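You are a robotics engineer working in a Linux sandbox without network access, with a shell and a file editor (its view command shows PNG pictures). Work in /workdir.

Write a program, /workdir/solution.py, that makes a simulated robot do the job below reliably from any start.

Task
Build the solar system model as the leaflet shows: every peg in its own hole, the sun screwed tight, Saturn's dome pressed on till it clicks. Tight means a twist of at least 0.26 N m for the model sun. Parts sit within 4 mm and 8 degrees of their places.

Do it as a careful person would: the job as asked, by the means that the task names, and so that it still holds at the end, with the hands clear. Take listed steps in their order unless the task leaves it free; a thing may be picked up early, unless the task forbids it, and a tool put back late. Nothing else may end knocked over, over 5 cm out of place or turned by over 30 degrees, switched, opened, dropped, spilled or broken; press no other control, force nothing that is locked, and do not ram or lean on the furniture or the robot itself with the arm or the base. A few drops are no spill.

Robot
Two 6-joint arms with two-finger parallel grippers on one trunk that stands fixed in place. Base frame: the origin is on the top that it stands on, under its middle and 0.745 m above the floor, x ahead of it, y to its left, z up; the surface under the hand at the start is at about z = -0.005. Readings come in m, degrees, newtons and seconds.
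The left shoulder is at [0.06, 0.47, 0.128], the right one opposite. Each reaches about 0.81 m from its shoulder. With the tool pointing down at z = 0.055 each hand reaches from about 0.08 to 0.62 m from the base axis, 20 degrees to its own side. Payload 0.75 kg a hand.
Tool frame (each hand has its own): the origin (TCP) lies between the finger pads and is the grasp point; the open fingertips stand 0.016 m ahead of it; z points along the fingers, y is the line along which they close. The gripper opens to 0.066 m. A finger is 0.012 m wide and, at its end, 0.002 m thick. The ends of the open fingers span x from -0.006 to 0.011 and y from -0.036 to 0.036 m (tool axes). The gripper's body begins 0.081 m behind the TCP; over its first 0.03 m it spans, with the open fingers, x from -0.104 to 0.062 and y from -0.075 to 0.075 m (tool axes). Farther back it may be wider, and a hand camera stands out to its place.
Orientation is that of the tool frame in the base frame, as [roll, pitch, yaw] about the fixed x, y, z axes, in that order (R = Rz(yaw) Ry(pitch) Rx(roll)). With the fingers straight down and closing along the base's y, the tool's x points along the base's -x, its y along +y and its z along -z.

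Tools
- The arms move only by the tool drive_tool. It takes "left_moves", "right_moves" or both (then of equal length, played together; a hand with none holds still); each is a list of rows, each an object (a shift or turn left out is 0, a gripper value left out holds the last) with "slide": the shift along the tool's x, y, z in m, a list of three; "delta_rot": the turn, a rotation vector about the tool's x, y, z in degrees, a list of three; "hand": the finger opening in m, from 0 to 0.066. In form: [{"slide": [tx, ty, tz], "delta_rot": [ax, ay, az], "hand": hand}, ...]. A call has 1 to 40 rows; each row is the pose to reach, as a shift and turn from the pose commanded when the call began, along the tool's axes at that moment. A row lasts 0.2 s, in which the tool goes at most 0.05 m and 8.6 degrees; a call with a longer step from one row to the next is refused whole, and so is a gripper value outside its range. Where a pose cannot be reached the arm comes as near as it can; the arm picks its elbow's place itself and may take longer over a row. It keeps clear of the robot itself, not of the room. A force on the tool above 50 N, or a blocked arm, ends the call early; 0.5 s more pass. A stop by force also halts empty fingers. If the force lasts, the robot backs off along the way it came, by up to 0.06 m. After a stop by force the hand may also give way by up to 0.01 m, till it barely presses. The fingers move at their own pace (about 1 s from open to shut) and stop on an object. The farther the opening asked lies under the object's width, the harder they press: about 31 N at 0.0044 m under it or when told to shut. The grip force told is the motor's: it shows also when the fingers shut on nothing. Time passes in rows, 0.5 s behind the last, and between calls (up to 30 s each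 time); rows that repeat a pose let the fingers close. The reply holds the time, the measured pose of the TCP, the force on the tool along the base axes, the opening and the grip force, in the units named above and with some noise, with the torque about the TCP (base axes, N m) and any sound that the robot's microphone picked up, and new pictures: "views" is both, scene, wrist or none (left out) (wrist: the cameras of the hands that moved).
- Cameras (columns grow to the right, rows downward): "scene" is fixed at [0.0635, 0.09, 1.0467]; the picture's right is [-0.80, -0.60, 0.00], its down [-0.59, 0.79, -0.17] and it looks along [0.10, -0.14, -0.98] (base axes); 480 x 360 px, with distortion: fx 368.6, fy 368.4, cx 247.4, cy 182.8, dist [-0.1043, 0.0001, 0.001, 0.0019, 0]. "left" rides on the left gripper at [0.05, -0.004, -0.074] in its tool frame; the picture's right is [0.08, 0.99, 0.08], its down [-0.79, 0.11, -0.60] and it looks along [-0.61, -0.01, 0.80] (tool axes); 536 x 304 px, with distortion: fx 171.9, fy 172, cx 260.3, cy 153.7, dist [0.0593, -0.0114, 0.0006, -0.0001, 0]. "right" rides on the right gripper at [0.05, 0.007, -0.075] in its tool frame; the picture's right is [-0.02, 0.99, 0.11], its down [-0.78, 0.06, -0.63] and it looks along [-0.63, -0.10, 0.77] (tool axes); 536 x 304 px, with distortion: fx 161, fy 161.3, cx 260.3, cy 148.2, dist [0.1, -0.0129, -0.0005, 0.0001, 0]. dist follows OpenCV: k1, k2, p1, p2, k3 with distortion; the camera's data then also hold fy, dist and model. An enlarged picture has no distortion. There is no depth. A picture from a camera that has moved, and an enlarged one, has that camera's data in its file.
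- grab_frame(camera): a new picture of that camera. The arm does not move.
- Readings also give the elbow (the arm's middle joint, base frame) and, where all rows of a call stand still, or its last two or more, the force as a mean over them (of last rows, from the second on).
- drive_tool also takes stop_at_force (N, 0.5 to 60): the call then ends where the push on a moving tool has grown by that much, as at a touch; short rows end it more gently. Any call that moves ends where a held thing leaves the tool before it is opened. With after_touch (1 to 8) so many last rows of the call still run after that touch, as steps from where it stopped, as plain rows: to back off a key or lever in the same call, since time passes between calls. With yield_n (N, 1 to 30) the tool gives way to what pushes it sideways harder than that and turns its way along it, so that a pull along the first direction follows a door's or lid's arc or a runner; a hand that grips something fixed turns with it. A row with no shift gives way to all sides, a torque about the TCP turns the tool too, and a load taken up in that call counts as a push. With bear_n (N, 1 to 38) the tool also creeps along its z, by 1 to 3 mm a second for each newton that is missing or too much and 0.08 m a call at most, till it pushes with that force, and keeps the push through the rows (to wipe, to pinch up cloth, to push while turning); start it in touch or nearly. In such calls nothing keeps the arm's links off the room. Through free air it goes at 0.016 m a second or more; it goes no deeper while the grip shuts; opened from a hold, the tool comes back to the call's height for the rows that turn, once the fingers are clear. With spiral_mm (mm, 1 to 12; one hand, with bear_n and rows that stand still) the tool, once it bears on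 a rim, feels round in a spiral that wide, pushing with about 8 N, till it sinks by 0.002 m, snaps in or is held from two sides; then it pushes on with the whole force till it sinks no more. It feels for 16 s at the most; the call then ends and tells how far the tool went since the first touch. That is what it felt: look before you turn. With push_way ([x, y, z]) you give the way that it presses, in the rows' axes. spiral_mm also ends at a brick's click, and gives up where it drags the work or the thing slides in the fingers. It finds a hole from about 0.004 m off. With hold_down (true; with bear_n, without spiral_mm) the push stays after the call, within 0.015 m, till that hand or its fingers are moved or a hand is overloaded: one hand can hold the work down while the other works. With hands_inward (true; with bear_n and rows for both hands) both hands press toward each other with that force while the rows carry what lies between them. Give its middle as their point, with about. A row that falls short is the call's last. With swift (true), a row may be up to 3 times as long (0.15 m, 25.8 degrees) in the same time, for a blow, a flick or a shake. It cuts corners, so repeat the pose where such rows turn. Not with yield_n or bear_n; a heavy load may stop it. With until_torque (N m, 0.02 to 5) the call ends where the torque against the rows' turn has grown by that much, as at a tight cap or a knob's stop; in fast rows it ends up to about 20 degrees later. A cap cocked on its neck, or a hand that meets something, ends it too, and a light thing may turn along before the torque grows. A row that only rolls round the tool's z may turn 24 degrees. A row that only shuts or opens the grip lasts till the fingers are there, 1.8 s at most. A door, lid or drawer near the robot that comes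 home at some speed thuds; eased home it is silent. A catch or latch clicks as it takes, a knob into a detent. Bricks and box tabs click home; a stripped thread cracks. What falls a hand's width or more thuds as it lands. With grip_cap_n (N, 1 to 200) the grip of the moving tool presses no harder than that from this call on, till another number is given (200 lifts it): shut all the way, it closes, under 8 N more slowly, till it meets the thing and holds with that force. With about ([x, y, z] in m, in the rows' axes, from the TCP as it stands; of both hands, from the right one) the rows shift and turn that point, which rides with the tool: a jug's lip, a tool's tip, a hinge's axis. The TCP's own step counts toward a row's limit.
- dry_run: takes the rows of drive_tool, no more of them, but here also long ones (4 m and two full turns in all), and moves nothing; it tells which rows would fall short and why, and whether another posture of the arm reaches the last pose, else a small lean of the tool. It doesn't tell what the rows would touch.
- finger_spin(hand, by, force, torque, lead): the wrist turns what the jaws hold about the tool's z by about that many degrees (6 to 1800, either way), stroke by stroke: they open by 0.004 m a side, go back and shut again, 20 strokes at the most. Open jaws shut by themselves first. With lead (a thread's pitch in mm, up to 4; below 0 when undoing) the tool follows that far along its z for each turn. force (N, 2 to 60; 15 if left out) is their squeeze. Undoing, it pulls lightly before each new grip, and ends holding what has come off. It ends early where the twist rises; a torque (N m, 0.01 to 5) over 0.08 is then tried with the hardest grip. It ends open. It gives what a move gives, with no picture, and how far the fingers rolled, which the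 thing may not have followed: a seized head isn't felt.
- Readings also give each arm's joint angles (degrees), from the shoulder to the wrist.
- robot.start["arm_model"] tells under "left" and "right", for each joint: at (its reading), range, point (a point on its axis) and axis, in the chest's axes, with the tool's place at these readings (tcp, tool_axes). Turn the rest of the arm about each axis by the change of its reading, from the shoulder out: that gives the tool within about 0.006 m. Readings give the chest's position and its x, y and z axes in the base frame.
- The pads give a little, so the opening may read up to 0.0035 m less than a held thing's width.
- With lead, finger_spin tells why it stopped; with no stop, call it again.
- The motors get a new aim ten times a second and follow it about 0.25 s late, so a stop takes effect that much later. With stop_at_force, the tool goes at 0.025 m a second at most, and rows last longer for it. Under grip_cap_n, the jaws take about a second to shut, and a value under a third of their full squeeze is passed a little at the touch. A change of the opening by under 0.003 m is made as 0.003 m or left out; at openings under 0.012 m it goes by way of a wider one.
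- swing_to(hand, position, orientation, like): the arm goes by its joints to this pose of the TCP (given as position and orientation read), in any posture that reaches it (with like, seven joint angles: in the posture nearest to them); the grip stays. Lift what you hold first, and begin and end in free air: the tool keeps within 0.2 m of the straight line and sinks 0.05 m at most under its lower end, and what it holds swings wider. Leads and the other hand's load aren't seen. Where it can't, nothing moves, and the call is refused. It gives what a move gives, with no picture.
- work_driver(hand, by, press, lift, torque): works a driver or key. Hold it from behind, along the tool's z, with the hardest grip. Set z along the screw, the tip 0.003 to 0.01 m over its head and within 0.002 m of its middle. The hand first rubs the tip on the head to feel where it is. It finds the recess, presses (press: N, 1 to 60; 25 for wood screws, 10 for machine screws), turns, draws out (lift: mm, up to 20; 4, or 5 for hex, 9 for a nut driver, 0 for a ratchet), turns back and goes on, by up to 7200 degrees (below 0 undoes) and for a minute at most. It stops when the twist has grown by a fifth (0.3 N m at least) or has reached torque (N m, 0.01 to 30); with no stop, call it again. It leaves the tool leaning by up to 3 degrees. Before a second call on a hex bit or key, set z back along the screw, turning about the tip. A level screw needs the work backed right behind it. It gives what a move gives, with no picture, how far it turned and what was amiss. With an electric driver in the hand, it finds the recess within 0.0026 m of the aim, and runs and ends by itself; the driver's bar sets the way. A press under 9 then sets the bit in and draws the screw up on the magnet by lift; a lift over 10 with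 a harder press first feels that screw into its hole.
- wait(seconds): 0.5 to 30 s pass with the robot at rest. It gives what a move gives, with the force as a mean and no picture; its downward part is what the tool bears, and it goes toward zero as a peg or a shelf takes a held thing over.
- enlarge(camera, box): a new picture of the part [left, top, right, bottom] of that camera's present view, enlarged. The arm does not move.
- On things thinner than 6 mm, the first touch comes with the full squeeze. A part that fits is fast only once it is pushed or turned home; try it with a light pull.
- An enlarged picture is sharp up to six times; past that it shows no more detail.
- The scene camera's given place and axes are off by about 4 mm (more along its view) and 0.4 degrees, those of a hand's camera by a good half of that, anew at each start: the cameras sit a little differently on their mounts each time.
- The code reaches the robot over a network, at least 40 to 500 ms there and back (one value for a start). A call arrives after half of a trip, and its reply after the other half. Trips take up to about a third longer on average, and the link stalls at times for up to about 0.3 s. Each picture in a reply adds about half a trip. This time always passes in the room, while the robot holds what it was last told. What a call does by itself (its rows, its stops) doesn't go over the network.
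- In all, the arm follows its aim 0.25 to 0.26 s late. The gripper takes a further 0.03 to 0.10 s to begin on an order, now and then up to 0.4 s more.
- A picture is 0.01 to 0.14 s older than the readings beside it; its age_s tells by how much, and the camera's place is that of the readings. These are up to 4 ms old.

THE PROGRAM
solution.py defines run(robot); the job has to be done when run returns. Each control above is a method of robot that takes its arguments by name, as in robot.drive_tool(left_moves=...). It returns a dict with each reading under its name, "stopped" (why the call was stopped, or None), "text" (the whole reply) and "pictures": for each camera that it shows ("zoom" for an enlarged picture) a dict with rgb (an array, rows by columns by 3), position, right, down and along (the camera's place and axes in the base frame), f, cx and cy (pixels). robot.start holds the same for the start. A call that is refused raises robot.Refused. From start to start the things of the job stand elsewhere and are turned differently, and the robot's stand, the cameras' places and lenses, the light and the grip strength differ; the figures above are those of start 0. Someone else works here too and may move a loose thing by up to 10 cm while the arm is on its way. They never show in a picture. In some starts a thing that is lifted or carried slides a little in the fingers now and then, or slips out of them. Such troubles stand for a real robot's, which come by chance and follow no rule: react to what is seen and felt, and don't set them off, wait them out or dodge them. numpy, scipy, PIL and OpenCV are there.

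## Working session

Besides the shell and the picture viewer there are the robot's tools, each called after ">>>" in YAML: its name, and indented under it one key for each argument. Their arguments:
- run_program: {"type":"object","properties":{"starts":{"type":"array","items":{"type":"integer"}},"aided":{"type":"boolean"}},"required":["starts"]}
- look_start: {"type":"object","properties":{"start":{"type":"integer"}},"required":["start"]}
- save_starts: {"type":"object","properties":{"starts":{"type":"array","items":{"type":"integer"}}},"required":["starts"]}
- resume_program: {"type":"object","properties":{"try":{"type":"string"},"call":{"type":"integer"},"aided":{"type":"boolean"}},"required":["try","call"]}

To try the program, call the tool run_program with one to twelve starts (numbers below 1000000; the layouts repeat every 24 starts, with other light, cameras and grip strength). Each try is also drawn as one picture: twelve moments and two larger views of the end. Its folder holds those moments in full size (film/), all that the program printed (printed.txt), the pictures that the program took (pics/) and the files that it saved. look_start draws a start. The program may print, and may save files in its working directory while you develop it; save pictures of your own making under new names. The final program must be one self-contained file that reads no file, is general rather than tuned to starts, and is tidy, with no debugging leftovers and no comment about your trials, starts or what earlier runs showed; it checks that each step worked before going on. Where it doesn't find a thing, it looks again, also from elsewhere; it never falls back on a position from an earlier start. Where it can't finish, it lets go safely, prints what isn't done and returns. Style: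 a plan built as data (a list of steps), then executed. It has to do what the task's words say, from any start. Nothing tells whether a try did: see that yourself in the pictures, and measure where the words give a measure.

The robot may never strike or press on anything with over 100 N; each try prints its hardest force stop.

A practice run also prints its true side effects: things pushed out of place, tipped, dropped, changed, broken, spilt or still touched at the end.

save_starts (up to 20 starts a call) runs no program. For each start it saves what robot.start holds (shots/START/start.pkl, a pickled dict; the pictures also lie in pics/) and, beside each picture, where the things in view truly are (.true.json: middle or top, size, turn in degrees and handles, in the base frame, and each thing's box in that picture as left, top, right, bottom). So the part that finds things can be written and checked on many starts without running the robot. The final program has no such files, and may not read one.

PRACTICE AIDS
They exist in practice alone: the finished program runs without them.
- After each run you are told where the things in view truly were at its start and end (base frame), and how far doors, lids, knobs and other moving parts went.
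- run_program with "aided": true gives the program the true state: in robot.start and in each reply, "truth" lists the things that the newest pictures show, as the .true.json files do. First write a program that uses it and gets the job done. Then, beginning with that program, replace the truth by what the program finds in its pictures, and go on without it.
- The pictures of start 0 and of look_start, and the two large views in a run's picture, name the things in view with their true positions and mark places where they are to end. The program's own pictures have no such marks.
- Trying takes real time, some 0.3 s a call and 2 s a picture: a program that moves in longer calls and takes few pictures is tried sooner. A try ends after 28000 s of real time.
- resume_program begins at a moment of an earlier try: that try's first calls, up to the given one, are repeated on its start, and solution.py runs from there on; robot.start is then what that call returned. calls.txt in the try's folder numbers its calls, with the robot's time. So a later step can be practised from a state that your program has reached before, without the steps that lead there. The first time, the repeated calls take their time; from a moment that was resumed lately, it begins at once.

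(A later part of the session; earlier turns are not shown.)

```bash
cd /workdir && cat src/20_view.py
```

```text
# ------------------------------------------------------------------ pictures

# Corners of a finger in tool axes, from the middle of its pad's plane.
FINGER = np.array([[-.004, 0, .018], [.012, 0, .018], [-.004, .004, .018], [.012, .004, .018],
                   [-.02, 0, -.065], [.034, 0, -.065], [-.02, .028, -.065], [.034, .028, -.065]])


def sample(image, uv):
    uv = np.asarray(uv, 'f4')
    return cv2.remap(image, uv[..., 0], uv[..., 1], cv2.INTER_LINEAR,
                     borderMode=cv2.BORDER_REPLICATE)


def peak(response):
    """Each row's highest point: its index, its place in -1..1 and whether it lies inside."""
    n = response.shape[1]
    top = response.argmax(1)
    i, rows = np.clip(top, 1, n - 2), np.arange(len(top))
    a, b, c = response[rows, i - 1], response[rows, i], response[rows, i + 1]
    fine = i + np.clip((a - c) / (2 * (a - 2 * b + c) - 1e-9), -1, 1)
    return (rows, i), 2 * fine / (n - 1) - 1, top == i


def camera_pose(picture):
    axes = np.array([picture['right'], picture['down'], picture['along']]).T
    return np.array(picture['position'], float), rot(rotvec(axes))


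class View:
    """An enlarged picture, with its camera's place C and axes M."""

    def __init__(self, picture, arm):
        self.rgb, self.f = picture['rgb'], picture['f']
        self.middle = np.array([picture['cx'], picture['cy']])
        self.size = np.array(self.rgb.shape[1::-1])
        self.arm, self.opening = arm, arm.opening
        C, M = camera_pose(picture)
        R = M @ arm.mount[1].T
        self.joints = arm.joints(C - R @ arm.mount[0], R)
        self.place()

    def place(self):
        self.C, self.M = self.arm.camera(self.joints)
        self.tool = self.arm.forward(self.joints, self.arm.error)

    @cached_property
    def clear(self):
        """Where the picture is not covered by the hand's own fingers."""
        mask = np.ones(self.rgb.shape[:2], 'u1')
        for side in (1, -1):
            corners = (FINGER + [0, self.opening / 2, 0]) * [1, side, 1]
            uv = self.pixel(self.tool[0] + corners @ self.tool[1].T)
            cv2.fillConvexPoly(mask, cv2.convexHull(uv.astype('i4')), 0)
        return mask

    @cached_property
    def edges(self):
        """Rays through the picture's edges and the directions across them, in camera axes."""
        image = cv2.GaussianBlur(np.sqrt(self.rgb + np.float32(10)), (0, 0), 1.)
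        gx, gy = cv2.Sobel(image, -1, 1, 0, scale=100), cv2.Sobel(image, -1, 0, 1, scale=100)
        strength = np.hypot(gx, gy)
        noise = np.percentile(strength[::4, ::4].max(2), 25)
        found = cv2.Canny(gx.astype('i2'), gy.astype('i2'), 25 + 2 * noise, 50 + 3 * noise,
                          L2gradient=True)
        y, x = np.nonzero(found * self.clear)
        channel = strength[y, x].argmax(1)
        rays = unit(np.c_[np.c_[x, y] - self.middle, np.full(len(x), self.f)])
        across = unit(np.cross(rays, np.c_[-gy[y, x, channel], gx[y, x, channel], 0 * x]))
        return rays.astype('f4'), across.astype('f4')

    def shows(self, X):
        uv = self.pixel(X)
        x, y = np.moveaxis(np.clip(uv, 0, self.size - 1).astype(int), -1, 0)
        between = abs((X - self.tool[0]) @ self.tool[1][:, 1]) < self.opening / 2 - .002
        return self.inside(uv) & ((self.clear[y, x] > 0) | between)

    def pixel(self, X):
        d = (X - self.C) @ self.M
        return self.middle + self.f * d[..., :2] / np.maximum(d[..., 2:], 1e-3)

    def ray(self, uv):
        d = (uv - self.middle) / self.f
        return unit(np.concatenate([d, np.ones_like(d[..., :1])], -1) @ self.M.T)

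    def inside(self, uv, margin=3):
        return ((uv > margin) & (uv < self.size - 1 - margin)).all(-1)

    def pose_jacobian(self, X):
        d = (X - self.C) @ self.M
        x, y, z = d[:, 0] / d[:, 2], d[:, 1] / d[:, 2], d[:, 2]
        return self.f * np.stack([np.c_[-1 / z, 0 * z, x / z, x * y, -1 - x * x, y],
                                  np.c_[0 * z, -1 / z, y / z, 1 + y * y, -x * y, -x]], 1)

    def nudge(self, step):
        self.C, self.M = self.C + self.M @ step[:3], self.M @ rot(step[3:6])


# ------------------------------------------------------------------ the orbit disc

def find_marks(view, centre, half):
    """Dark holes inside bright rings on the level of centre: their places and pixels."""
    steps = np.arange(-half, half, .001)
    grid = centre + np.stack(np.meshgrid(steps, steps, [0.]), -1)[:, :, 0]
    uv = view.pixel(grid)
    light = cv2.GaussianBlur(np.log(sample(view.rgb.max(2), uv) + np.float32(12)), (0, 0), .8)

    def around(mm):
        shifts = np.round(mm * circle(12)[:, :2]).astype(int)
        return np.sort([np.roll(light, s, (0, 1)) for s in shifts], 0)

    ring = around(6)
    score = np.minimum(ring[0] - light, 2 * (ring[6] - around(11)[6])) * view.inside(uv)
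    tops = (score == cv2.dilate(score, np.ones((11, 11)))) & (score > .25)
    best = np.argsort(-score[tops])[:16]
    return grid[tops][best], uv[tops][best]


def match_marks(points, known=None):
    """Lay the hole pattern on the points: matched indices, complex turn and origin."""
    model = np.array([complex(*h[:2]) for h in HOLES.values()])
    seen = points[:, 0] + 1j * points[:, 1]
    best, result = 4.6 if known is None else 2.7, None
    for i, j in itertools.combinations(range(len(seen)), 2):
        turns = (seen[j] - seen[i]) / (model - model[:, None] + 1e-9)
        likely = abs(abs(turns) - 1) < .25 if known is None else abs(turns - known) < .25
        for a, b in zip(*np.nonzero(likely)):
            origin = seen[i] - turns[a, b] * model[a]
            gaps = abs((origin + turns[a, b] * model)[:, None] - seen)
            fits = np.maximum(0, 1 - (gaps.min(1) / .009) ** 2)
            if fits.sum() > best:
                best, result = fits.sum(), (fits > 0, gaps.argmin(1)[fits > 0], turns[a, b], origin)
    return result


def disc_lines():
    """Points on the disc's print, their normals, and the step there (0 for a bright line)."""
    circles = [(0, r, int(r * 1500), 0) for r in ORBITS] + [(0, SPOT_RADIUS, 40, -1)]
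    for hole in HOLES.values():
        circles += [(hole, MARK_RADIUS, 24, -1), (hole, HOLE_RADIUS, 12, 1)]
    rows = [(c + r * circle(n), circle(n), np.full(n, step)) for c, r, n, step in circles]
    return [np.concatenate(column) for column in zip(*rows)]


class Disc:
    """The disc's pose and the kit's scale."""
    LINES = disc_lines()

    def __init__(self, origin, yaw, scale):
        self.origin, self.yaw, self.scale = origin, yaw, scale

    @classmethod
    def find(cls, view, centre):
        match = match_marks(find_marks(view, centre, .3)[0])
        if match is None:
            return None
        origin = np.array([match[3].real, match[3].imag, centre[2]])
        return cls(origin, np.angle(match[2]), .96)

    def world(self, local):
        return self.origin + self.scale * np.asarray(local) @ turn(2, self.yaw).T

    def local(self, X):
        return (X - self.origin) @ turn(2, self.yaw) / self.scale

    def snap(self, view):
        """Roughly place a camera whose pose is far off, by the ringed holes."""
        points, uv = find_marks(view, self.origin, .24)
        match = match_marks(points, self.scale * np.exp(1j * self.yaw)) or match_marks(points)
        if match is None:
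            return False
        X, uv = self.world(list(HOLES.values()))[match[0]], uv[match[1]]
        back = turn(2, self.yaw - np.angle(match[2]))
        view.C = self.origin + back @ (view.C - [match[3].real, match[3].imag, self.origin[2]])
        view.M = back @ view.M
        for _ in range(8):
            J = view.pose_jacobian(X).reshape(-1, 6)
            damping = np.diag([1e5] * 3 + [1e3] * 3)
            view.nudge(np.linalg.solve(J.T @ J + damping, J.T @ (uv - view.pixel(X)).ravel()))
        return True

    def track(self, view):
        """Place the camera exactly by the print.  Gives the pose's covariance, or None."""
        points, normals, step = self.LINES
        X, outward = self.world(points), normals @ turn(2, self.yaw).T
        image = cv2.GaussianBlur(view.rgb.max(2).astype('f4'), (0, 0), .7)
        for reach in (.003, .002, .0012, .001):
            uv = view.pixel(X)
            n = unit(view.pixel(X + 1e-4 * np.cross(UP, outward)) - uv)[:, ::-1] * [1, -1]
            zoom = dot(view.pixel(X + 1e-4 * outward) - uv, n) / 1e-4
            n, zoom = n * np.sign(zoom)[:, None], abs(zoom)
            span, gap = np.clip(zoom * reach, 1.2, 20), np.clip(zoom * .0008, 1.5, 8)[:, None]
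            offsets = np.linspace(-1, 1, 21) * span[:, None]
            a, b, c, d, e = [sample(image, uv[:, None] + (offsets + o)[..., None] * n[:, None])
                             for o in (-gap, -.8, 0, .8, gap)]
            edge = step[:, None] * (d - b)
            at, place, ok = peak(np.where(step[:, None] == 0, c - (a + e) / 2, edge))
            ok &= view.inside(uv, 4) & (zoom > 450) & ((X - view.C) @ view.M[:, 2] > .02)
            ok &= np.where(step == 0, (c - np.maximum(a, e))[at] > 3, edge[at] > 9)
            if ok.sum() < 100:
                return None
            J = np.einsum('nij,ni->nj', view.pose_jacobian(X[ok]), n[ok])
            x, left, H = robust_step(np.c_[J, step[ok] == -1, step[ok] == 1], (place * span)[ok],
                                     [.015] * 3 + [.05] * 3 + [.15] * 2, .15, np.median(span))
            view.nudge(x)
        good = abs(left) < np.maximum(.5, .0002 * zoom[ok])
        if good.sum() < 150 or good.mean() < .65 or (good & (step[ok] != 0)).sum() < 30:
            return None
        return np.linalg.inv(H)[:6, :6] * .6 ** 2


def find_leaflet(views, board):
    """The middle of the white leaflet's lower edge and its axes, or None."""
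    sides = [[way * LEAFLET_HALF, z / LEAFLET_SLOPE, z] for way in (1, -1) for z in np.linspace(.01, .12, 8)]
    edge = np.r_[sides, np.outer(np.linspace(-.9, .9, 8), [LEAFLET_HALF, 0, 0])]
    inward = .004 * np.repeat([[-1, 0, 0], [1, 0, 0], [0, .7, .7]], 8, axis=0)
    places = block(np.arange(-.16, .16, .004), np.arange(.13, .23, .004), [TABLE_LEVEL])
    best, found = .3, None
    for R in turn(2, board.yaw + np.arange(-5, 6) * DEG):
        X = board.world(places)[:, None] + edge @ R.T
        steps, count = np.zeros((2, *X.shape[:2]))
        for view in [view for view in views if view.shows(X[::97]).any()]:
            inner, outer = (sample(view.rgb, view.pixel(X + way * inward @ R.T)).min(-1) + 10. for way in (1, -1))
            seen = view.shows(X)
            steps, count = steps + seen * np.clip(np.log(inner / outer) / .2, -1, 1), count + seen
        score = steps.sum(1) / (count.sum(1) + 30)
        if score.max() > best:
            best, found = score.max(), (board.world(places[score.argmax()]), R)
    dbg('leaflet', round(best, 2), found and (mm(found[0]), round((rotvec(found[1])[2] - board.yaw) / DEG)))
    return found
```

```bash
cd /workdir && cat src/25_parts.py
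```

```text
# ------------------------------------------------------------------ the loose parts

def spread_directions(n):
    z, azimuth = np.linspace(1, -.4, n), np.arange(n) * np.pi * (3 - 5 ** .5)
    return np.c_[np.sqrt(1 - z * z)[:, None] * np.c_[np.cos(azimuth), np.sin(azimuth)], z]


DIRECTIONS = spread_directions(4000)


class Part:
    """One part: its ball's centre and its upward axis.  What lies under floor is hidden."""

    def __init__(self, name, scale, centre, axis=UP, floor=-np.inf):
        shape = SHAPES[name]
        self.name, self.scale, self.centre, self.axis = name, scale, centre, axis
        self.radius, self.floor = scale * shape.radius, floor
        self.span, self.rods = scale * np.array(shape.span), scale * np.array(shape.rods)
        self.prints = [(scale * r, scale * height, step) for r, height, step in shape.prints]
        self.length, self.top = -self.rods[:, 1].min(), max(self.span[1], self.rods[:, 2].max())
        self.match = self.support = 0.

    def at(self, centre, axis=UP, floor=-np.inf):
        return Part(self.name, self.scale, centre, axis, floor)

    def moved(self, shift, R=np.eye(3)):
        return self.at(shift + R @ self.centre, R @ self.axis)

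    @property
    def foot(self):
        return self.centre - self.length * self.axis

    @property
    def tilt(self):
        return angle_between(self.axis, UP)

    @property
    def lying_tilt(self):
        return np.arccos((self.radius - self.rods[0, 0]) / self.length)

    def bounds(self, margin=.004):
        corners = np.r_[np.eye(3), -np.eye(3)]
        return np.r_[self.centre + (1.2 * self.radius + margin) * corners,
                     self.foot + (self.rods[0, 0] + margin) * corners]

    def contains(self, X):
        height = (X - self.centre) @ self.axis
        far2 = dot(X - self.centre, X - self.centre)
        inside = (far2 < (self.radius - 1e-4) ** 2) & (self.span[0] < height) & (height < self.span[1])
        for radius, bottom, top in self.rods:
            inside |= (far2 - height ** 2 < (radius - 1e-4) ** 2) & (bottom < height) & (height < top)
        return inside

    def outline(self, view, rods, prints):
        """The edges that this view would show: points, the directions across them, and steps."""
        sight = self.centre - view.C
        round_sight = circle(48) @ tip_over(UP, sight).T
        sine = min(self.radius / norm(sight), .9)
        X = self.radius * (np.sqrt(1 - sine ** 2) * round_sight - sine * unit(sight))
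        exists = (self.span[0] < X @ self.axis) & (X @ self.axis < self.span[1])
        lines = [(X[exists], np.cross(sight, round_sight)[exists], 0)]
        circles = list(self.prints) if prints else []
        for radius, bottom, top in self.rods if rods else []:
            circles += [(radius, height, 0) for height in {bottom, top or bottom}]
            side = np.cross(self.axis, sight)
            sine = min(radius / norm(side), 1)
            heights = np.arange(bottom + .001, top, .002)[:, None]
            for way in (1, -1):
                spoke = way * np.sqrt(1 - sine ** 2) * unit(side) + sine * np.cross(self.axis, unit(side))
                lines.append((heights * self.axis + radius * spoke, way * self.axis + 0 * heights, 0))
        spokes = circle(48) @ tip_over(UP, self.axis).T
        for radius, height, step in circles:
            some = spokes[::3 if radius < .01 else 1]
            lines.append((height * self.axis + radius * some, np.cross(some, self.axis), step))
        X, T, steps = (np.concatenate(column) for column in
                       zip(*[(self.centre + X, T, np.full(len(X), step)) for X, T, step in lines]))
        rays = unit(X - view.C)
        hidden = self.contains(X - np.geomspace(.0007, .07, 22)[:, None, None] * rays).any(0)
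        seen = view.shows(X) & ~hidden & (X[:, 2] > self.floor)
        return X[seen], unit(np.cross(T, rays))[seen], steps[seen]

    def edge_offsets(self, view, reach, rods=True):
        """Outline points, their normals, pixels per metre and how far off the edges lie (or nan)."""
        X, N, steps = self.outline(view, rods, prints=rods and reach <= .001 or self.name == 'ring')
        if len(X) == 0:
            return X, N, X[:, 0], X[:, 0]
        uv = view.pixel(X)
        n = (view.pixel(X + 1e-4 * N) - uv) / 1e-4
        zoom, n = norm(n, axis=1), unit(n)
        span, gap = np.maximum(zoom * reach, 2.5), np.maximum(.8, zoom * .00015)[:, None, None]
        line = uv[:, None] + (np.linspace(-1, 1, 25) * span[:, None])[..., None] * n[:, None]
        along = n[:, None, ::-1] * [1.5, -1.5]
        a, b = (sum((sample(view.rgb, line + gap * (way * n[:, None] + k * along)) + 10.) ** 2
                    for k in (-1, 0, 1)) for way in (1, -1))
        slope = (a - b) / a.mean(1, keepdims=True) ** .75
        response = np.where(steps[:, None] == 0, norm(slope, axis=-1),
                            np.maximum(0, .6 * steps[:, None] * slope.sum(-1)))
        response *= 1 - .5 * np.linspace(-1, 1, 25) ** 2
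        at, place, ok = peak(response)
        ok &= response[at] > .5 + 2 * np.percentile(response, 15, axis=1)
        return X, N, zoom, np.where(ok, place * span, np.nan)

    def offset_to(self, other):
        return np.r_[other.centre - self.centre, np.cross(self.axis, other.axis)]

    def fit(self, views, reaches=(.003, .0015, .001), rods=True, slack=.2, expected=None):
        """Move the part onto its edges in these views; match becomes the share that is found.

        Beside the pose, the unknowns are how thick the ball and the rods look and each view's aim.
        """
        for reach in reaches:
            rows, errors = [], []
            for i, view in enumerate(views):
                X, N, zoom, error = self.edge_offsets(view, reach, rods)
                on_ball = norm(X - self.centre, axis=1) < 1.05 * self.radius
                J = np.c_[N, np.cross(X - self.centre, N), on_ball, ~on_ball, np.zeros((len(X), 2 * len(views)))]
                J[:, 8 + 2 * i:10 + 2 * i] = N @ view.M[:, :2] * norm(self.centre - view.C)
                weight = np.minimum(1, (2500 / zoom) ** .5)
                rows.append(J * (zoom * weight)[:, None])
                errors.append(error * weight)
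            error = np.concatenate(errors + [[]])
            found = np.isfinite(error)
            if found.sum() < 12:
                self.match, self.support = 0., -np.inf
                return self
            back = np.r_[self.offset_to(expected or self), np.zeros(2 + 2 * len(views))]
            prior = np.repeat([np.hypot(.0006 if expected else .005, norm(back[:3])),
                               np.hypot(slack, norm(back[3:]) / 2), .00007, .0004], [3, 3, 2, 2 * len(views)])
            x, left, _ = robust_step(np.concatenate(rows)[found], error[found], prior, .35, 3000 * reach, back)
            self.centre, self.axis = self.centre + x[:3], rot(x[3:6]) @ self.axis
        self.match = (abs(left) < .6).sum() / (len(error) + 10)
        self.support = (self.match - .5) * (len(error) + 10)
        return self

    def proof(self, view, rods=True):
        """How much of the outline parts two colours, with a warm one inside the rods."""
        X, N, zoom, error = self.edge_offsets(view, .0007, rods)
        if self.match == 0 or len(X) == 0:
            return -np.inf
        outer, inner = np.sqrt(sample(view.rgb, view.pixel(np.array([X + .0012 * N, X - .0012 * N]))) + 10.)
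        proof = np.minimum(norm(outer - inner, axis=1) / 1.5, 1) * (abs(error) < .4 + .00015 * zoom)
        cold = (inner[:, 2] > inner[:, 0]) & (norm(X - self.centre, axis=1) > 1.05 * self.radius)
        return np.sum(np.where(cold, -1, proof - .2))

    def refit(self, view, slack):
        """The best fit in one view near this pose; slack is how far the axis is likely to be off."""
        def best_of(poses, rods):
            tries = [self.at(*pose, self.floor).fit([view], (.002, .001, .0007), rods, slack, self) for pose in poses]
            return max(tries, key=lambda part: part.proof(view, rods)
                       - 2 * np.log(1 + (norm(part.foot - self.foot) / .002) ** 2))

        shifts = np.concatenate([.003 * n * circle(5 * n + 1) for n in range(4)])
        poses = [(self.centre + shift, self.axis) for shift in shifts @ tip_over(UP, self.centre - view.C).T]
        poses += [(self.centre + slip * self.axis, self.axis) for slip in np.arange(-.01, .011, .004)]
        best = best_of(poses, self.name in SATURN)
        for spread in [50, 25] if slack > .01 else []:
            axes = unit(best.axis + spread * shifts @ tip_over(UP, best.axis).T)
            best, poses = best_of(poses + [(best.centre, axis) for axis in axes], True), poses[:1]
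        return best

    def likely_axes(self, views, count=6):
        """The axes for which both sides of the peg or collar would lie on edges."""
        radius = self.rods[0, 0]
        heights = np.linspace(self.radius + .001, self.length - .002, 5)[:, None, None]
        score = 0
        for view in views:
            sight = self.centre - view.C
            side = unit(np.cross(DIRECTIONS, sight))
            for way in (1, -1):
                X = self.centre - heights * DIRECTIONS + way * radius * side
                a, b = (np.sqrt(sample(view.rgb, view.pixel(X + step * side)) + 10.)
                        for step in (-.0015, .0015))
                beside = angle_between(X - view.C, sight) > (self.radius + .002) / norm(sight)
                score += ((np.minimum(norm(a - b, axis=-1), 2) - 1) * (beside & view.shows(X))).sum(0)
        axes = []
        for _ in range(count):
            axes.append(DIRECTIONS[np.argmax(score)])
            score = np.where(DIRECTIONS @ axes[-1] > .98, -np.inf, score)
        return axes

    def recognise(self, views):
        """Fit a part of which only the rough place is known."""
        views = best_views(views, self.centre, self.radius)
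        if self.name in SATURN:
            return self.fit(views, (.004, .0025, .0015), slack=.001).fit(views, (.001, .001))
        if self.fit(views, (.004, .002, .001), rods=False).match < .42:
            return self.at(self.centre)
        tries = [self.at(self.centre, axis).fit(views) for axis in [UP] + self.likely_axes(views)]
        return max(tries, key=lambda part: part.support)

    def colour_error(self, views):
        """How far the ball's hue lies from its usual one."""
        spots = self.centre + self.radius * np.r_[.35 * circle(8), .7 * circle(12)]
        seen = [sample(v.rgb, v.pixel(spots[None]))[0][v.shows(spots)] + 1.
                for v in best_views(views, self.centre, self.radius)]
        hues = unit(np.concatenate(seen + [np.zeros((1, 3))]))
        return norm(np.median(hues, axis=0) - SHAPES[self.name].colour)


def best_views(views, centre, radius, count=6):
    """The pictures, from different places, that show most of a ball there."""
    points = centre + radius * np.r_[np.eye(3), -np.eye(3)]
    rated = [(v.shows(points).mean() ** 2 * v.f ** .3 / norm(centre - v.C), v)
             for v in views if v.inside(v.pixel(centre))]
    chosen = []
    for rating, view in sorted(rated, key=lambda pair: -pair[0]):
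        if rating > 0 and all(norm(view.C - other.C) > .01 for other in chosen):
            chosen.append(view)
    return chosen[:count]


class EdgeVotes:
    """Proposes places for round things: each edge votes for the centres that would explain it."""

    def __init__(self, views):
        rows = []
        for view in views:
            rays, across = (e @ view.M.T.astype('f4') for e in view.edges)
            steep = rays[:, 2] < -.45
            width = view.edges[0][:, 2] ** 1.5 / view.f
            rows.append(np.c_[view.C + 0 * rays, rays, across, width][steep].astype('f4'))
        rows = np.concatenate(rows).T.copy()
        self.eye, self.ray, self.across, self.width = rows[:3], rows[3:6], rows[6:9], rows[9]
        self.level = unit((self.across[:2]).T).T
        self.sector = (np.arctan2(self.level[1], self.level[0]) * 4 / np.pi + 8).astype('i4')

    def places(self, radius, height, is_ball, count):
        cell = .001 + radius / 10
        corner, shape = np.array([[-.05], [-.6]], 'f4'), (int(.75 / cell), int(1.2 / cell))
        votes = np.zeros((*shape, 8))
        for way in (1, -1):
            out = np.float32(way * radius) * (self.across if is_ball else np.r_[self.level, 0 * self.level[:1]])
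            far = (np.float32(height) - self.eye[2] - out[2]) / self.ray[2]
            i, j = ((self.eye[:2] + out[:2] + far * self.ray[:2] - corner) / np.float32(cell)).astype('i4')
            ok = (i > 0) & (j > 0) & (i < shape[0]) & (j < shape[1])
            index = (i * shape[1] + j) * 8 + (self.sector + 2 * way) % 8
            votes += np.bincount(index[ok], (far * self.width)[ok], votes.size).reshape(votes.shape)
        votes = cv2.GaussianBlur(votes.astype('f4'), (3, 3), .7) / np.float32(radius)
        score = np.log(votes + .03).mean(2) - .5 * np.log(cv2.blur(votes, (9, 9)) + .03).mean(2)
        tops = np.argwhere(score == cv2.dilate(score, np.ones((7, 7))))
        tops = tops[np.argsort(-score[tops[:, 0], tops[:, 1]])[:count]]
        return [(score[i, j], np.r_[corner[:, 0] + cell * np.add([i, j], .5), height]) for i, j in tops]


def find_parts(names, views, disc, possible, hints=()):
    """The named parts that show in the views at possible places; the hints are tried first."""
    votes, found = EdgeVotes(views), []
    for name in names:
        part = Part(name, disc.scale, None)
        low = disc.world([0, 0, TABLE_LEVEL])[2] + min(part.radius, part.length)
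        high = disc.origin[2] + max(part.length - .018, min(part.radius, part.length))
        places = [place for height in np.arange(high, low - .002, -.003)
                  for place in votes.places(part.radius, height, name not in ('ring', 'bowl'), 30)]
        tried = []
        for centre in list(hints) + [centre for _, centre in sorted(places, key=lambda place: -place[0])]:
            if all(norm(centre - other) > .008 for other in tried) and possible(centre):
                tried.append(centre)
                if part.at(centre).colour_error(views) > .2:
                    continue
                guess = part.at(centre).recognise(views)
                if guess.match > .4:
                    found.append((guess.match - guess.colour_error(views), guess))
                if guess.match > .7 and found[-1][0] > .6 and len(tried) > 5 or len(tried) > 100:
                    break
    parts = {}
    for rating, part in sorted(found, key=lambda pair: -pair[0]):
        free = all(norm(part.centre - p.centre) > max(part.radius, p.radius) for p in parts.values())
        if rating > .3 and free and part.name not in parts and possible(part.centre):
            parts[part.name] = part
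    return parts
```

```bash
cd /workdir && cat src/30_arm.py src/40_plan.py
```

```text
# ------------------------------------------------------------------ the arms

OPEN = .066
TCP = np.zeros(3)
STIFFNESS = np.array([43, 265, 227, 78, 37, 10.4])
# How far the joints come to rest behind their aims when they turn down and when they turn up.
LAG = np.array([[-.25, -1.7, -1., 0, 0, -.4], [.35, -.35, -.1, 0, 0, .4]]) * DEG
STICKY = LAG[0] < LAG[1]
JOINT_AXES = [2, 1, 1, 2, 1, 2]
JOINT_LIMITS = np.array([[-170, 170], [-85, 78], [22, 160], [-100, 100], [20, 120], [-165, 165]]) * DEG
# Expected size of an arm's errors: joint zeros, camera shift and turn, base shift and
# tilt, lengths of upper arm and forearm.
ERROR_SIZES = np.r_[.03, .02, .02, .08, .05, .04, [.0025] * 3, [.004] * 3,
                    [.008] * 3, .006, .006, .0015, .0015]
NO_ERROR = 0 * ERROR_SIZES


class Arm:
    """One arm.  Poses are true ones unless called read or aim; the load is in tool axes."""

    def __init__(self, robot, side):
        self.robot, self.side, self.reply = robot, side, robot.start
        model = robot.start['arm_model'][side]
        chest = np.array(robot.start['chest position'])
        points, tcp = np.array(model['point']) + chest, np.array(model['tcp']) + chest
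        self.shoulder, self.sign = points[1], np.sign(points[1, 1])
        self.links = norm([points[3] - points[1], points[5] - points[3], tcp - points[5]], axis=1)
        self.lens = robot.start['pictures'][side]
        C, M = camera_pose(self.lens)
        R = rot(rotvec(np.array(model['tool_axes']).T))
        self.mount = R.T @ (C - self.read()[0]), R.T @ M
        self.error = NO_ERROR
        self.aim, self.aim_known, self.lag = self.angles, False, LAG
        self.opening, self.load, self.heard = OPEN, None, ''

    # -- kinematics

    def base(self, error):
        return self.shoulder + error[12:15], turn(0, error[15]) @ turn(1, error[16])

    def forward(self, q, error=NO_ERROR):
        p, R = self.base(error)
        upper, fore, hand = self.links + np.r_[error[17:], 0]
        for i, length in enumerate([0, upper, fore, 0, 0, hand]):
            R = R @ turn(JOINT_AXES[i], q[..., i] + error[i])
            p = p + length * R[..., 2]
        return p, R

    def joints(self, p, R, error=NO_ERROR):
        origin, B = self.base(error)
        upper, fore, hand = self.links + np.r_[error[17:], 0]
        x, y, z = np.moveaxis((p - hand * R[..., 2] - origin) @ B, -1, 0)
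        waist = np.arctan2(y, x)
        elbow = np.arccos(np.clip((x * x + y * y + z * z - upper ** 2 - fore ** 2)
                                  / (2 * upper * fore), -1, 1))
        lift = np.arctan2(np.hypot(x, y), z) - np.arctan2(fore * np.sin(elbow),
                                                          upper + fore * np.cos(elbow))
        W = inv(B @ turn(2, waist) @ turn(1, lift + elbow)) @ R
        return np.stack([waist, lift, elbow, np.arctan2(W[..., 1, 2], W[..., 0, 2]),
                         np.arccos(np.clip(W[..., 2, 2], -1, 1)),
                         np.arctan2(W[..., 2, 1], -W[..., 2, 0])], -1) - error[:6]

    def camera(self, q, error=None):
        error = self.error if error is None else error
        p, R = self.forward(q, error)
        return p + R @ (self.mount[0] + error[6:9]), R @ rot(error[9:12]) @ self.mount[1]

    def leeway(self, p, R):
        """How far the joints stay from their limits at these poses."""
        q = self.joints(p, R, self.error)
        return np.minimum(q - JOINT_LIMITS[:, 0], JOINT_LIMITS[:, 1] - q).min(-1)

    # -- readings

    def reading(self, name):
        return self.reply[f'{self.side}_{name}']

    def read(self):
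        R = Rotation.from_euler('xyz', self.reading('orientation'), degrees=True).as_matrix()
        return np.array(self.reading('position')), R

    @property
    def angles(self):
        return self.joints(*self.read())

    def pose(self):
        return self.forward(self.angles, self.error)

    def place_of(self, point=TCP):
        p, R = self.pose()
        return p + R @ point

    def held(self):
        return self.load.moved(*self.pose())

    # -- camera

    def enlarge(self, box):
        reply = self.robot.enlarge(camera=self.side, box=[int(round(b)) for b in box])
        return View(reply['pictures']['zoom'], self)

    def look(self, points=None):
        """The sharpest picture that holds those of the points which the camera can see."""
        lens = self.lens
        size = np.array(lens['rgb'].shape[1::-1])
        if points is None:
            return self.enlarge([0, 0, *size])
        C, M = self.camera(self.angles)
        d = (points - C) @ M
        xy = np.clip(d[:, :2] / np.maximum(d[:, 2:], .01), -1.8, 1.8)
        r2 = dot(xy, xy)[:, None]
        uv = lens['f'] * xy * (1 + lens['dist'][0] * r2 + lens['dist'][1] * r2 ** 2)
        uv = np.clip(uv + [lens['cx'], lens['cy']], 0, size)
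        half = size * np.clip((np.ptp(uv, axis=0) / size).max(), 1 / 5, 1) / 2
        middle = np.clip((uv.min(0) + uv.max(0)) / 2, half, size - half)
        return self.enlarge([*(middle - half), *(middle + half)])

    def scan(self):
        """Overlapping enlarged pictures of all that shows above and between the fingers."""
        size = np.array(self.lens['rgb'].shape[1::-1])
        corners = [(x, y) for y in (0, .29) for x in (0, .3, .6)] + [(.3, .58)]
        return [self.enlarge([*(size * c), *(size * np.add(c, .4))]) for c in corners]

    # -- motion

    def drive(self, aims, opening=None, **options):
        """Send the motors through these joint angles, a row each.  Tells why they stopped early."""
        for first in range(0, len(aims), 40):
            p0, R0 = self.forward(self.aim)
            rows = [{'slide': (R0.T @ (p - p0)).tolist(), 'delta_rot': (rotvec(R0.T @ R) / DEG).tolist()}
                    for p, R in zip(*self.forward(np.array(aims[first:first + 40])))]
            if opening is not None:
                self.opening = rows[0]['hand'] = float(np.clip(opening, 0, OPEN))
            self.reply = self.robot.drive_tool(**{self.side + '_moves': rows}, **options)
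            self.heard += str(self.reply.get('heard') or '')
            self.aim = aims[first:first + 40][-1]
            if self.reply['stopped'] or 'bear_n' in options:
                self.aim, self.aim_known = self.angles + self.lag.mean(0), False
                return self.reply['stopped']
        return None

    def reset_aim(self):
        """Make the motors' aim known exactly; to be done in free air."""
        if not self.aim_known:
            aim = self.angles
            self.reply = self.robot.swing_to(hand=self.side, position=self.reading('position'),
                                             orientation=self.reading('orientation'))
            self.aim, self.aim_known = aim, True

    def learn_lag(self, wanted, rising, gain):
        """Note by how much the joints have missed these angles, coming through free air."""
        if self.aim_known:
            change = gain * (np.array([~rising, rising]) | ~STICKY) * (wanted - self.angles)
            self.lag = LAG + np.clip(self.lag - LAG + change, -1.5 * DEG, 1.5 * DEG)

    def follow(self, path, pace=.035, touch=False, **options):
        """Drive along a finely drawn path of poses."""
        q = self.joints(*path, self.error)
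        p, R = path
        cost = np.maximum(norm(np.diff(p, axis=0), axis=1) / pace,
                          norm(rotvec(inv(R[:-1]) @ R[1:]), axis=1) / (6 * DEG))
        gone = np.r_[0, np.cumsum(cost + 1e-9)]
        rows = np.r_[0, .5, np.ones(int(gone[-1])), .5].cumsum()
        q = np.stack([np.interp(rows / rows[-1] * gone[-1], gone, j) for j in q.T], -1)
        rising, moving = np.gradient(q, axis=0) > 0, np.ptp(q, axis=0) > .15 * DEG
        lag = np.where(moving, np.where(rising, self.lag[1], self.lag[0]), self.lag.mean(0))
        stopped = self.drive(q + lag, **options)
        if not touch:
            self.learn_lag(q[-1], rising[-1], .6 * ((abs(q[-1] - q[-3]) > .4 * DEG) | ~STICKY))
        return stopped

    def slide(self, goal, R=None, point=TCP, pace=.012, **options):
        """Move a point that rides with the tool straight to its goal."""
        p0, R0 = self.pose()
        t = np.linspace(0, 1, 20)[:, None]
        axes = rot(t * rotvec((R0 if R is None else R) @ R0.T)) @ R0
        return self.follow(((1 - t) * (p0 + R0 @ point) + t * goal - axes @ point, axes), pace, **options)

    def jacobian(self, q, point):
        """Where a tool point is at these angles, and how it moves with each of them."""
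        p, R = self.forward(q + 1e-5 * np.eye(7, 6), self.error)
        places = p + R @ point
        return places[6], (places[:6] - places[6]).T / 1e-5

    def approach(self, goal, R, point, way, gaps):
        """Bring a tool point exactly to the goal along a way, pausing so far short of it.

        A sticky joint either keeps its direction or stands still, and the others make up for it.
        Past the goal, the hand stops where it feels a touch.
        """
        places = goal - np.outer(gaps, way)
        self.slide(places[0], R, point, pace=.008)
        q = self.joints(places - R @ point, R, self.error)
        rising, still = q[-1] > q[0], STICKY & (abs(q[-1] - q[0]) < .15 * DEG * len(q))
        for i in range(1, len(q)):
            wanted = np.where(still, self.angles, q[i])
            place, J = self.jacobian(wanted, point)
            share = np.where(STICKY, .25, 1) * ~still
            wanted += share * (np.linalg.pinv(J * share, .02) @ (places[i] - place))
            aim = wanted + np.where(still, self.lag.mean(0), np.where(rising, self.lag[1], self.lag[0]))
            if gaps[i - 1] > 0:
                free = np.array(self.reading('ft_force'))
            stopped = self.drive([(self.aim + aim) / 2, aim])
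            dbg('    down', mm(gaps[i]), mm(self.place_of(point) - places[i]), self.reading('ft_force'), still * 1)
            if stopped or gaps[i] < 0 and (free - self.reading('ft_force')) @ way > 3.5:
                return
            if gaps[i] > 0:
                self.learn_lag(wanted, rising, ~still / (i + .3))

    def roll(self, angle, pace=22 * DEG, **options):
        """Turn the last joint alone to this angle."""
        aims = np.tile(self.aim, (int(abs(angle - self.aim[5]) / pace) + 1, 1))
        aims[:, 5] = np.linspace(self.aim[5], angle, len(aims) + 1)[1:]
        return self.drive(aims, **options)

    def press(self, newtons, point=TCP):
        """Lean straight down on what the hand touches at that point, by the joints' spring."""
        torque = -newtons * self.jacobian(self.angles, point)[1][2]
        play = (self.lag[1] - self.lag[0]) / 2 * np.tanh(torque / .3)
        aim = self.angles + self.lag.mean(0) + play + torque / STIFFNESS
        aim[5] = self.aim[5]
        rows = int(abs(aim - self.aim).max() / (.4 * DEG)) + 2
        return self.drive(np.linspace(self.aim, aim, rows)[1:])

    def grip(self, opening, **options):
        self.drive([self.aim], opening, **options)
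        self.opening = max(self.opening, self.reading('grip_width'))

    def holds(self, part):
        return -.0065 < self.reading('grip_width') - 2 * part.radius < .002

    def arc(self, poses, n=40):
        """A path through these poses that swings about the shoulder."""
        keys = []
        for p, R in poses:
            wrist = p - self.links[2] * R[:, 2] - self.shoulder
            azimuth = np.arctan2(wrist[1], wrist[0])
            R = tool_axes(azimuth).T @ R
            lean = tip_over(UP, R[:, 2])
            keys.append([azimuth, *(turn(2, -azimuth) @ (p - self.shoulder)), *rotvec(lean),
                         rotvec(lean.T @ R)[2]])
        k = np.concatenate([np.linspace(a, b, n) for a, b in zip(keys, keys[1:])])
        p = self.shoulder + np.einsum('nij,nj->ni', turn(2, k[:, 0]), k[:, 1:4])
        return p, tool_axes(k[:, 0]) @ rot(k[:, 4:7]) @ turn(2, k[:, 7])


class Calibration:
    """Fits both arms' errors, the disc's pose and the kit's scale to pictures of the disc."""

    def __init__(self, arms, disc):
        self.arms, self.disc = arms, disc
        self.sights = {arm: [] for arm in arms}
        self.usual = np.r_[disc.origin, disc.yaw, disc.scale, NO_ERROR, NO_ERROR]
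        self.sizes = np.r_[.05, .05, .02, .2, .04, ERROR_SIZES, ERROR_SIZES]
        self.state = 0 * self.sizes

    def add(self, view, covariance):
        floor = np.diag([.0002] * 3 + [.0006] * 3) ** 2
        weight = np.linalg.inv(np.linalg.cholesky(covariance + floor))
        self.sights[view.arm].append((view.joints, self.disc.local(view.C),
                                      turn(2, -self.disc.yaw) @ view.M, weight))
        self.solve()

    def apply(self, state):
        x = self.usual + state * self.sizes
        self.disc.origin, self.disc.yaw, self.disc.scale = x[:3], x[3], x[4]
        for arm, error in zip(self.arms, np.split(x[5:], 2)):
            arm.error = error

    def misfit(self, state, data):
        self.apply(state)
        out = []
        for arm, (q, place, axes, weight) in data.items():
            C, M = arm.camera(q)
            seen = turn(2, self.disc.yaw) @ axes
            shift = np.einsum('ni,nij->nj', C - self.disc.world(place), seen)
            D = inv(seen) @ M
            twist = (D - inv(D))[:, [2, 0, 1], [1, 2, 0]] / 2
            out.append(np.einsum('nij,nj->ni', weight, np.c_[shift, twist]))
        return np.concatenate(out)

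    def solve(self):
        data = {arm: [np.array(c) for c in zip(*rows)] for arm, rows in self.sights.items() if rows}
        eye = np.eye(len(self.state))
        for k in range(8):
            r = self.misfit(self.state, data)
            J = np.array([(self.misfit(self.state + 1e-4 * e, data) - r).ravel() / 1e-4 for e in eye])
            weighted = J / np.repeat(1 + (k > 1) * dot(r, r) / 30, 6)
            step = np.linalg.solve(weighted @ J.T + eye, weighted @ r.ravel() + self.state)
            self.state -= step
            if k > 1 and abs(step).max() < .01:
                break
        self.apply(self.state)


# ------------------------------------------------------------------ choosing poses

def hand_points(opening):
    """Points on the fingers, their rail, the cameras and the wrist, in tool axes."""
    points = [block([-.022, 0, .022], np.linspace(-.077, .077, 13), [-.07, -.098]),
              block([.042, .054, .066], [-.014, 0, .014], [-.067, -.095]),
              block(np.linspace(-.12, -.06, 5), [-.026, 0, .026], [-.092, -.14])]
    points += [.048 * circle(10) + z * UP for z in (-.135, -.17, -.205, -.24)]
    for z in (.016, .01, .004, -.004, -.014, -.025, -.036, -.047, -.06):
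        low, high, thick = (np.interp(z, [-.047, .016], ends)
                            for ends in ([-.03, -.005], [.032, .011], [.027, .003]))
        ys = np.outer([1, -1], [opening / 2, opening / 2 + thick]).ravel()
        points.append(block(np.linspace(low, high, 3), ys, [z]))
    return np.concatenate(points)


def opening_for(part):
    return min(OPEN, 2 * part.radius + .016)


class Terrain:
    """The heights of all that the hands keep clear of, widened by several margins."""
    CELL, CORNER, SHAPE = .002, np.array([-.2, -.8]), (550, 800)

    def __init__(self, board, disc, parts):
        xy = self.CORNER + self.CELL * (np.moveaxis(np.indices(self.SHAPE), 0, -1) + .5)
        X = np.dstack([xy, np.zeros(self.SHAPE)])
        x, y, _ = np.moveaxis(board.local(X), -1, 0)
        level = np.full(self.SHAPE, TABLE_LEVEL)
        for mx, my, half_x, half_y, top in [(0, 0, *BOARD_HALF, BOARD_LEVEL)] + FIXTURES:
            level[(abs(x - mx) < half_x) & (abs(y - my) < half_y)] = top
        level[norm(disc.local(X)[..., :2], axis=-1) < DISC_RADIUS] = 0
        leaflet = np.minimum(2 * (y - .165), 4 * (.34 - abs(x + .02)))
        laundry = np.minimum(x - .39, .11)
        level = np.maximum(level, TABLE_LEVEL + np.maximum(np.minimum(leaflet, .28), laundry))
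        height = board.origin[2] + board.scale * level
        for radius, top in ((.055, .055), (.035, .105), (.024, 1.)):
            height[norm(xy, axis=-1) < radius] = top
        height[(abs(xy[..., 0]) < .11) & (abs(abs(xy[..., 1]) - .47) < .11)] = .03
        for part in parts:
            bounds = part.bounds()
            X = block(*(np.arange(a, b, .0015) for a, b in zip(bounds.min(0), bounds.max(0))))
            X = X[part.contains(X)]
            np.maximum.at(height, self.cells(X), X[:, 2])
        self.maps = [cv2.dilate(height, cv2.getStructuringElement(cv2.MORPH_ELLIPSE, (n, n)))
                     for n in (3, 7, 13, 25)]
        self.maps[-1] = np.maximum(self.maps[0], np.minimum(self.maps[-1], board.origin[2] + .07))

    def cells(self, X):
        index = np.clip((X[..., :2] - self.CORNER) / self.CELL, 0, np.subtract(self.SHAPE, 1))
        return tuple(np.moveaxis(index.astype(int), -1, 0))

    def depths(self, p, R, points):
        """For each margin, how deep these tool points would lie in the terrain."""
        X = p[:, None] + points @ inv(R)
        cells = self.cells(X)
        return np.array([(heights[cells] - X[..., 2]).max(1) for heights in self.maps])

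    def rate(self, arm, goal, R, point, opening, back):
        """The cost of bringing a tool point to the goal with these axes, from so far back."""
        p = goal - np.einsum('...ij,...j', R, point)
        R = np.broadcast_to(R, p.shape + (3,))
        before = p - back * R[..., 2]
        above = flat(before) + UP * np.maximum(before[..., 2:], p[..., 2:] + .095)
        leeway = np.min([arm.leeway(place, R) for place in (p, before, above)], axis=0)
        ok, cost = leeway > 3 * DEG, np.full(leeway.shape, np.inf)
        depths = np.maximum(*(self.depths(place[ok], R[ok], hand_points(opening)) for place in (p, before)))
        tilt = angle_between(R[ok][..., 2], -UP)
        elbow = arm.joints(p[ok], R[ok], arm.error)[:, 2]
        cost[ok] = (np.clip(depths[:3].T / .003, 0, [5, 1, 1]) @ [20, 4, 1] + (tilt / (30 * DEG)) ** 2
                    + np.exp(1 - leeway[ok] / (6 * DEG)) + np.exp((50 * DEG - elbow) / (15 * DEG)))
        return cost


# Ways to take a part by its ball: the place between the pads with its cost, and the tool's
# tilt about the closing line and lean across it, both against the part's axis.
GRIP_POINTS = [(.002, .008, 0), (.002, .012, 1.5), (.005, .012, 2), (-.001, .012, 2)]
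SPINS = turn(2, np.arange(24) * 15 * DEG)
Grasp = namedtuple('Grasp', 'cost arm axes point')


def grasp_table(part):
    leans = [0] if part.name in SATURN else [0, 12, -12] + [24, -24] * int(part.radius > .01)
    rows = [(turn(0, lean * DEG) @ tool_axes(0., tilt * DEG), [x, 0, z],
             cost + (lean / 15) ** 2 + (min(tilt - 16, 0) / 20) ** 2)
            for x, z, cost in GRIP_POINTS for lean in leans for tilt in range(-72, 73, 8)]
    return [np.array(column) for column in zip(*rows)]


def rate_grasps(terrain, arm, part):
    """For each way to hold the part as it lies: the least cost and the tool's axes for that."""
    axes, points, costs = grasp_table(part)
    lying = tip_over(UP, part.axis) @ turn(2, np.arctan2(part.axis[1], part.axis[0]))
    R = lying @ SPINS @ axes[:, None]
    cost = terrain.rate(arm, part.centre, R, points[:, None], opening_for(part), part.radius + .02)
    return cost.min(1) + costs / 2, R[np.arange(len(R)), cost.argmin(1)], points


def best_grasp(terrain, arms, part, goal):
    """The best way to take the part so that it can be put down as the goal."""
    grasps = []
    for arm in arms:
        cost, axes, points = rate_grasps(terrain, arm, part)
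        cost = cost + rate_grasps(terrain, arm, goal.moved(.003 * UP))[0]
        grasps.append(Grasp(cost.min(), arm, axes[cost.argmin()], points[cost.argmin()]))
    return min(grasps, key=lambda grasp: grasp.cost)
```

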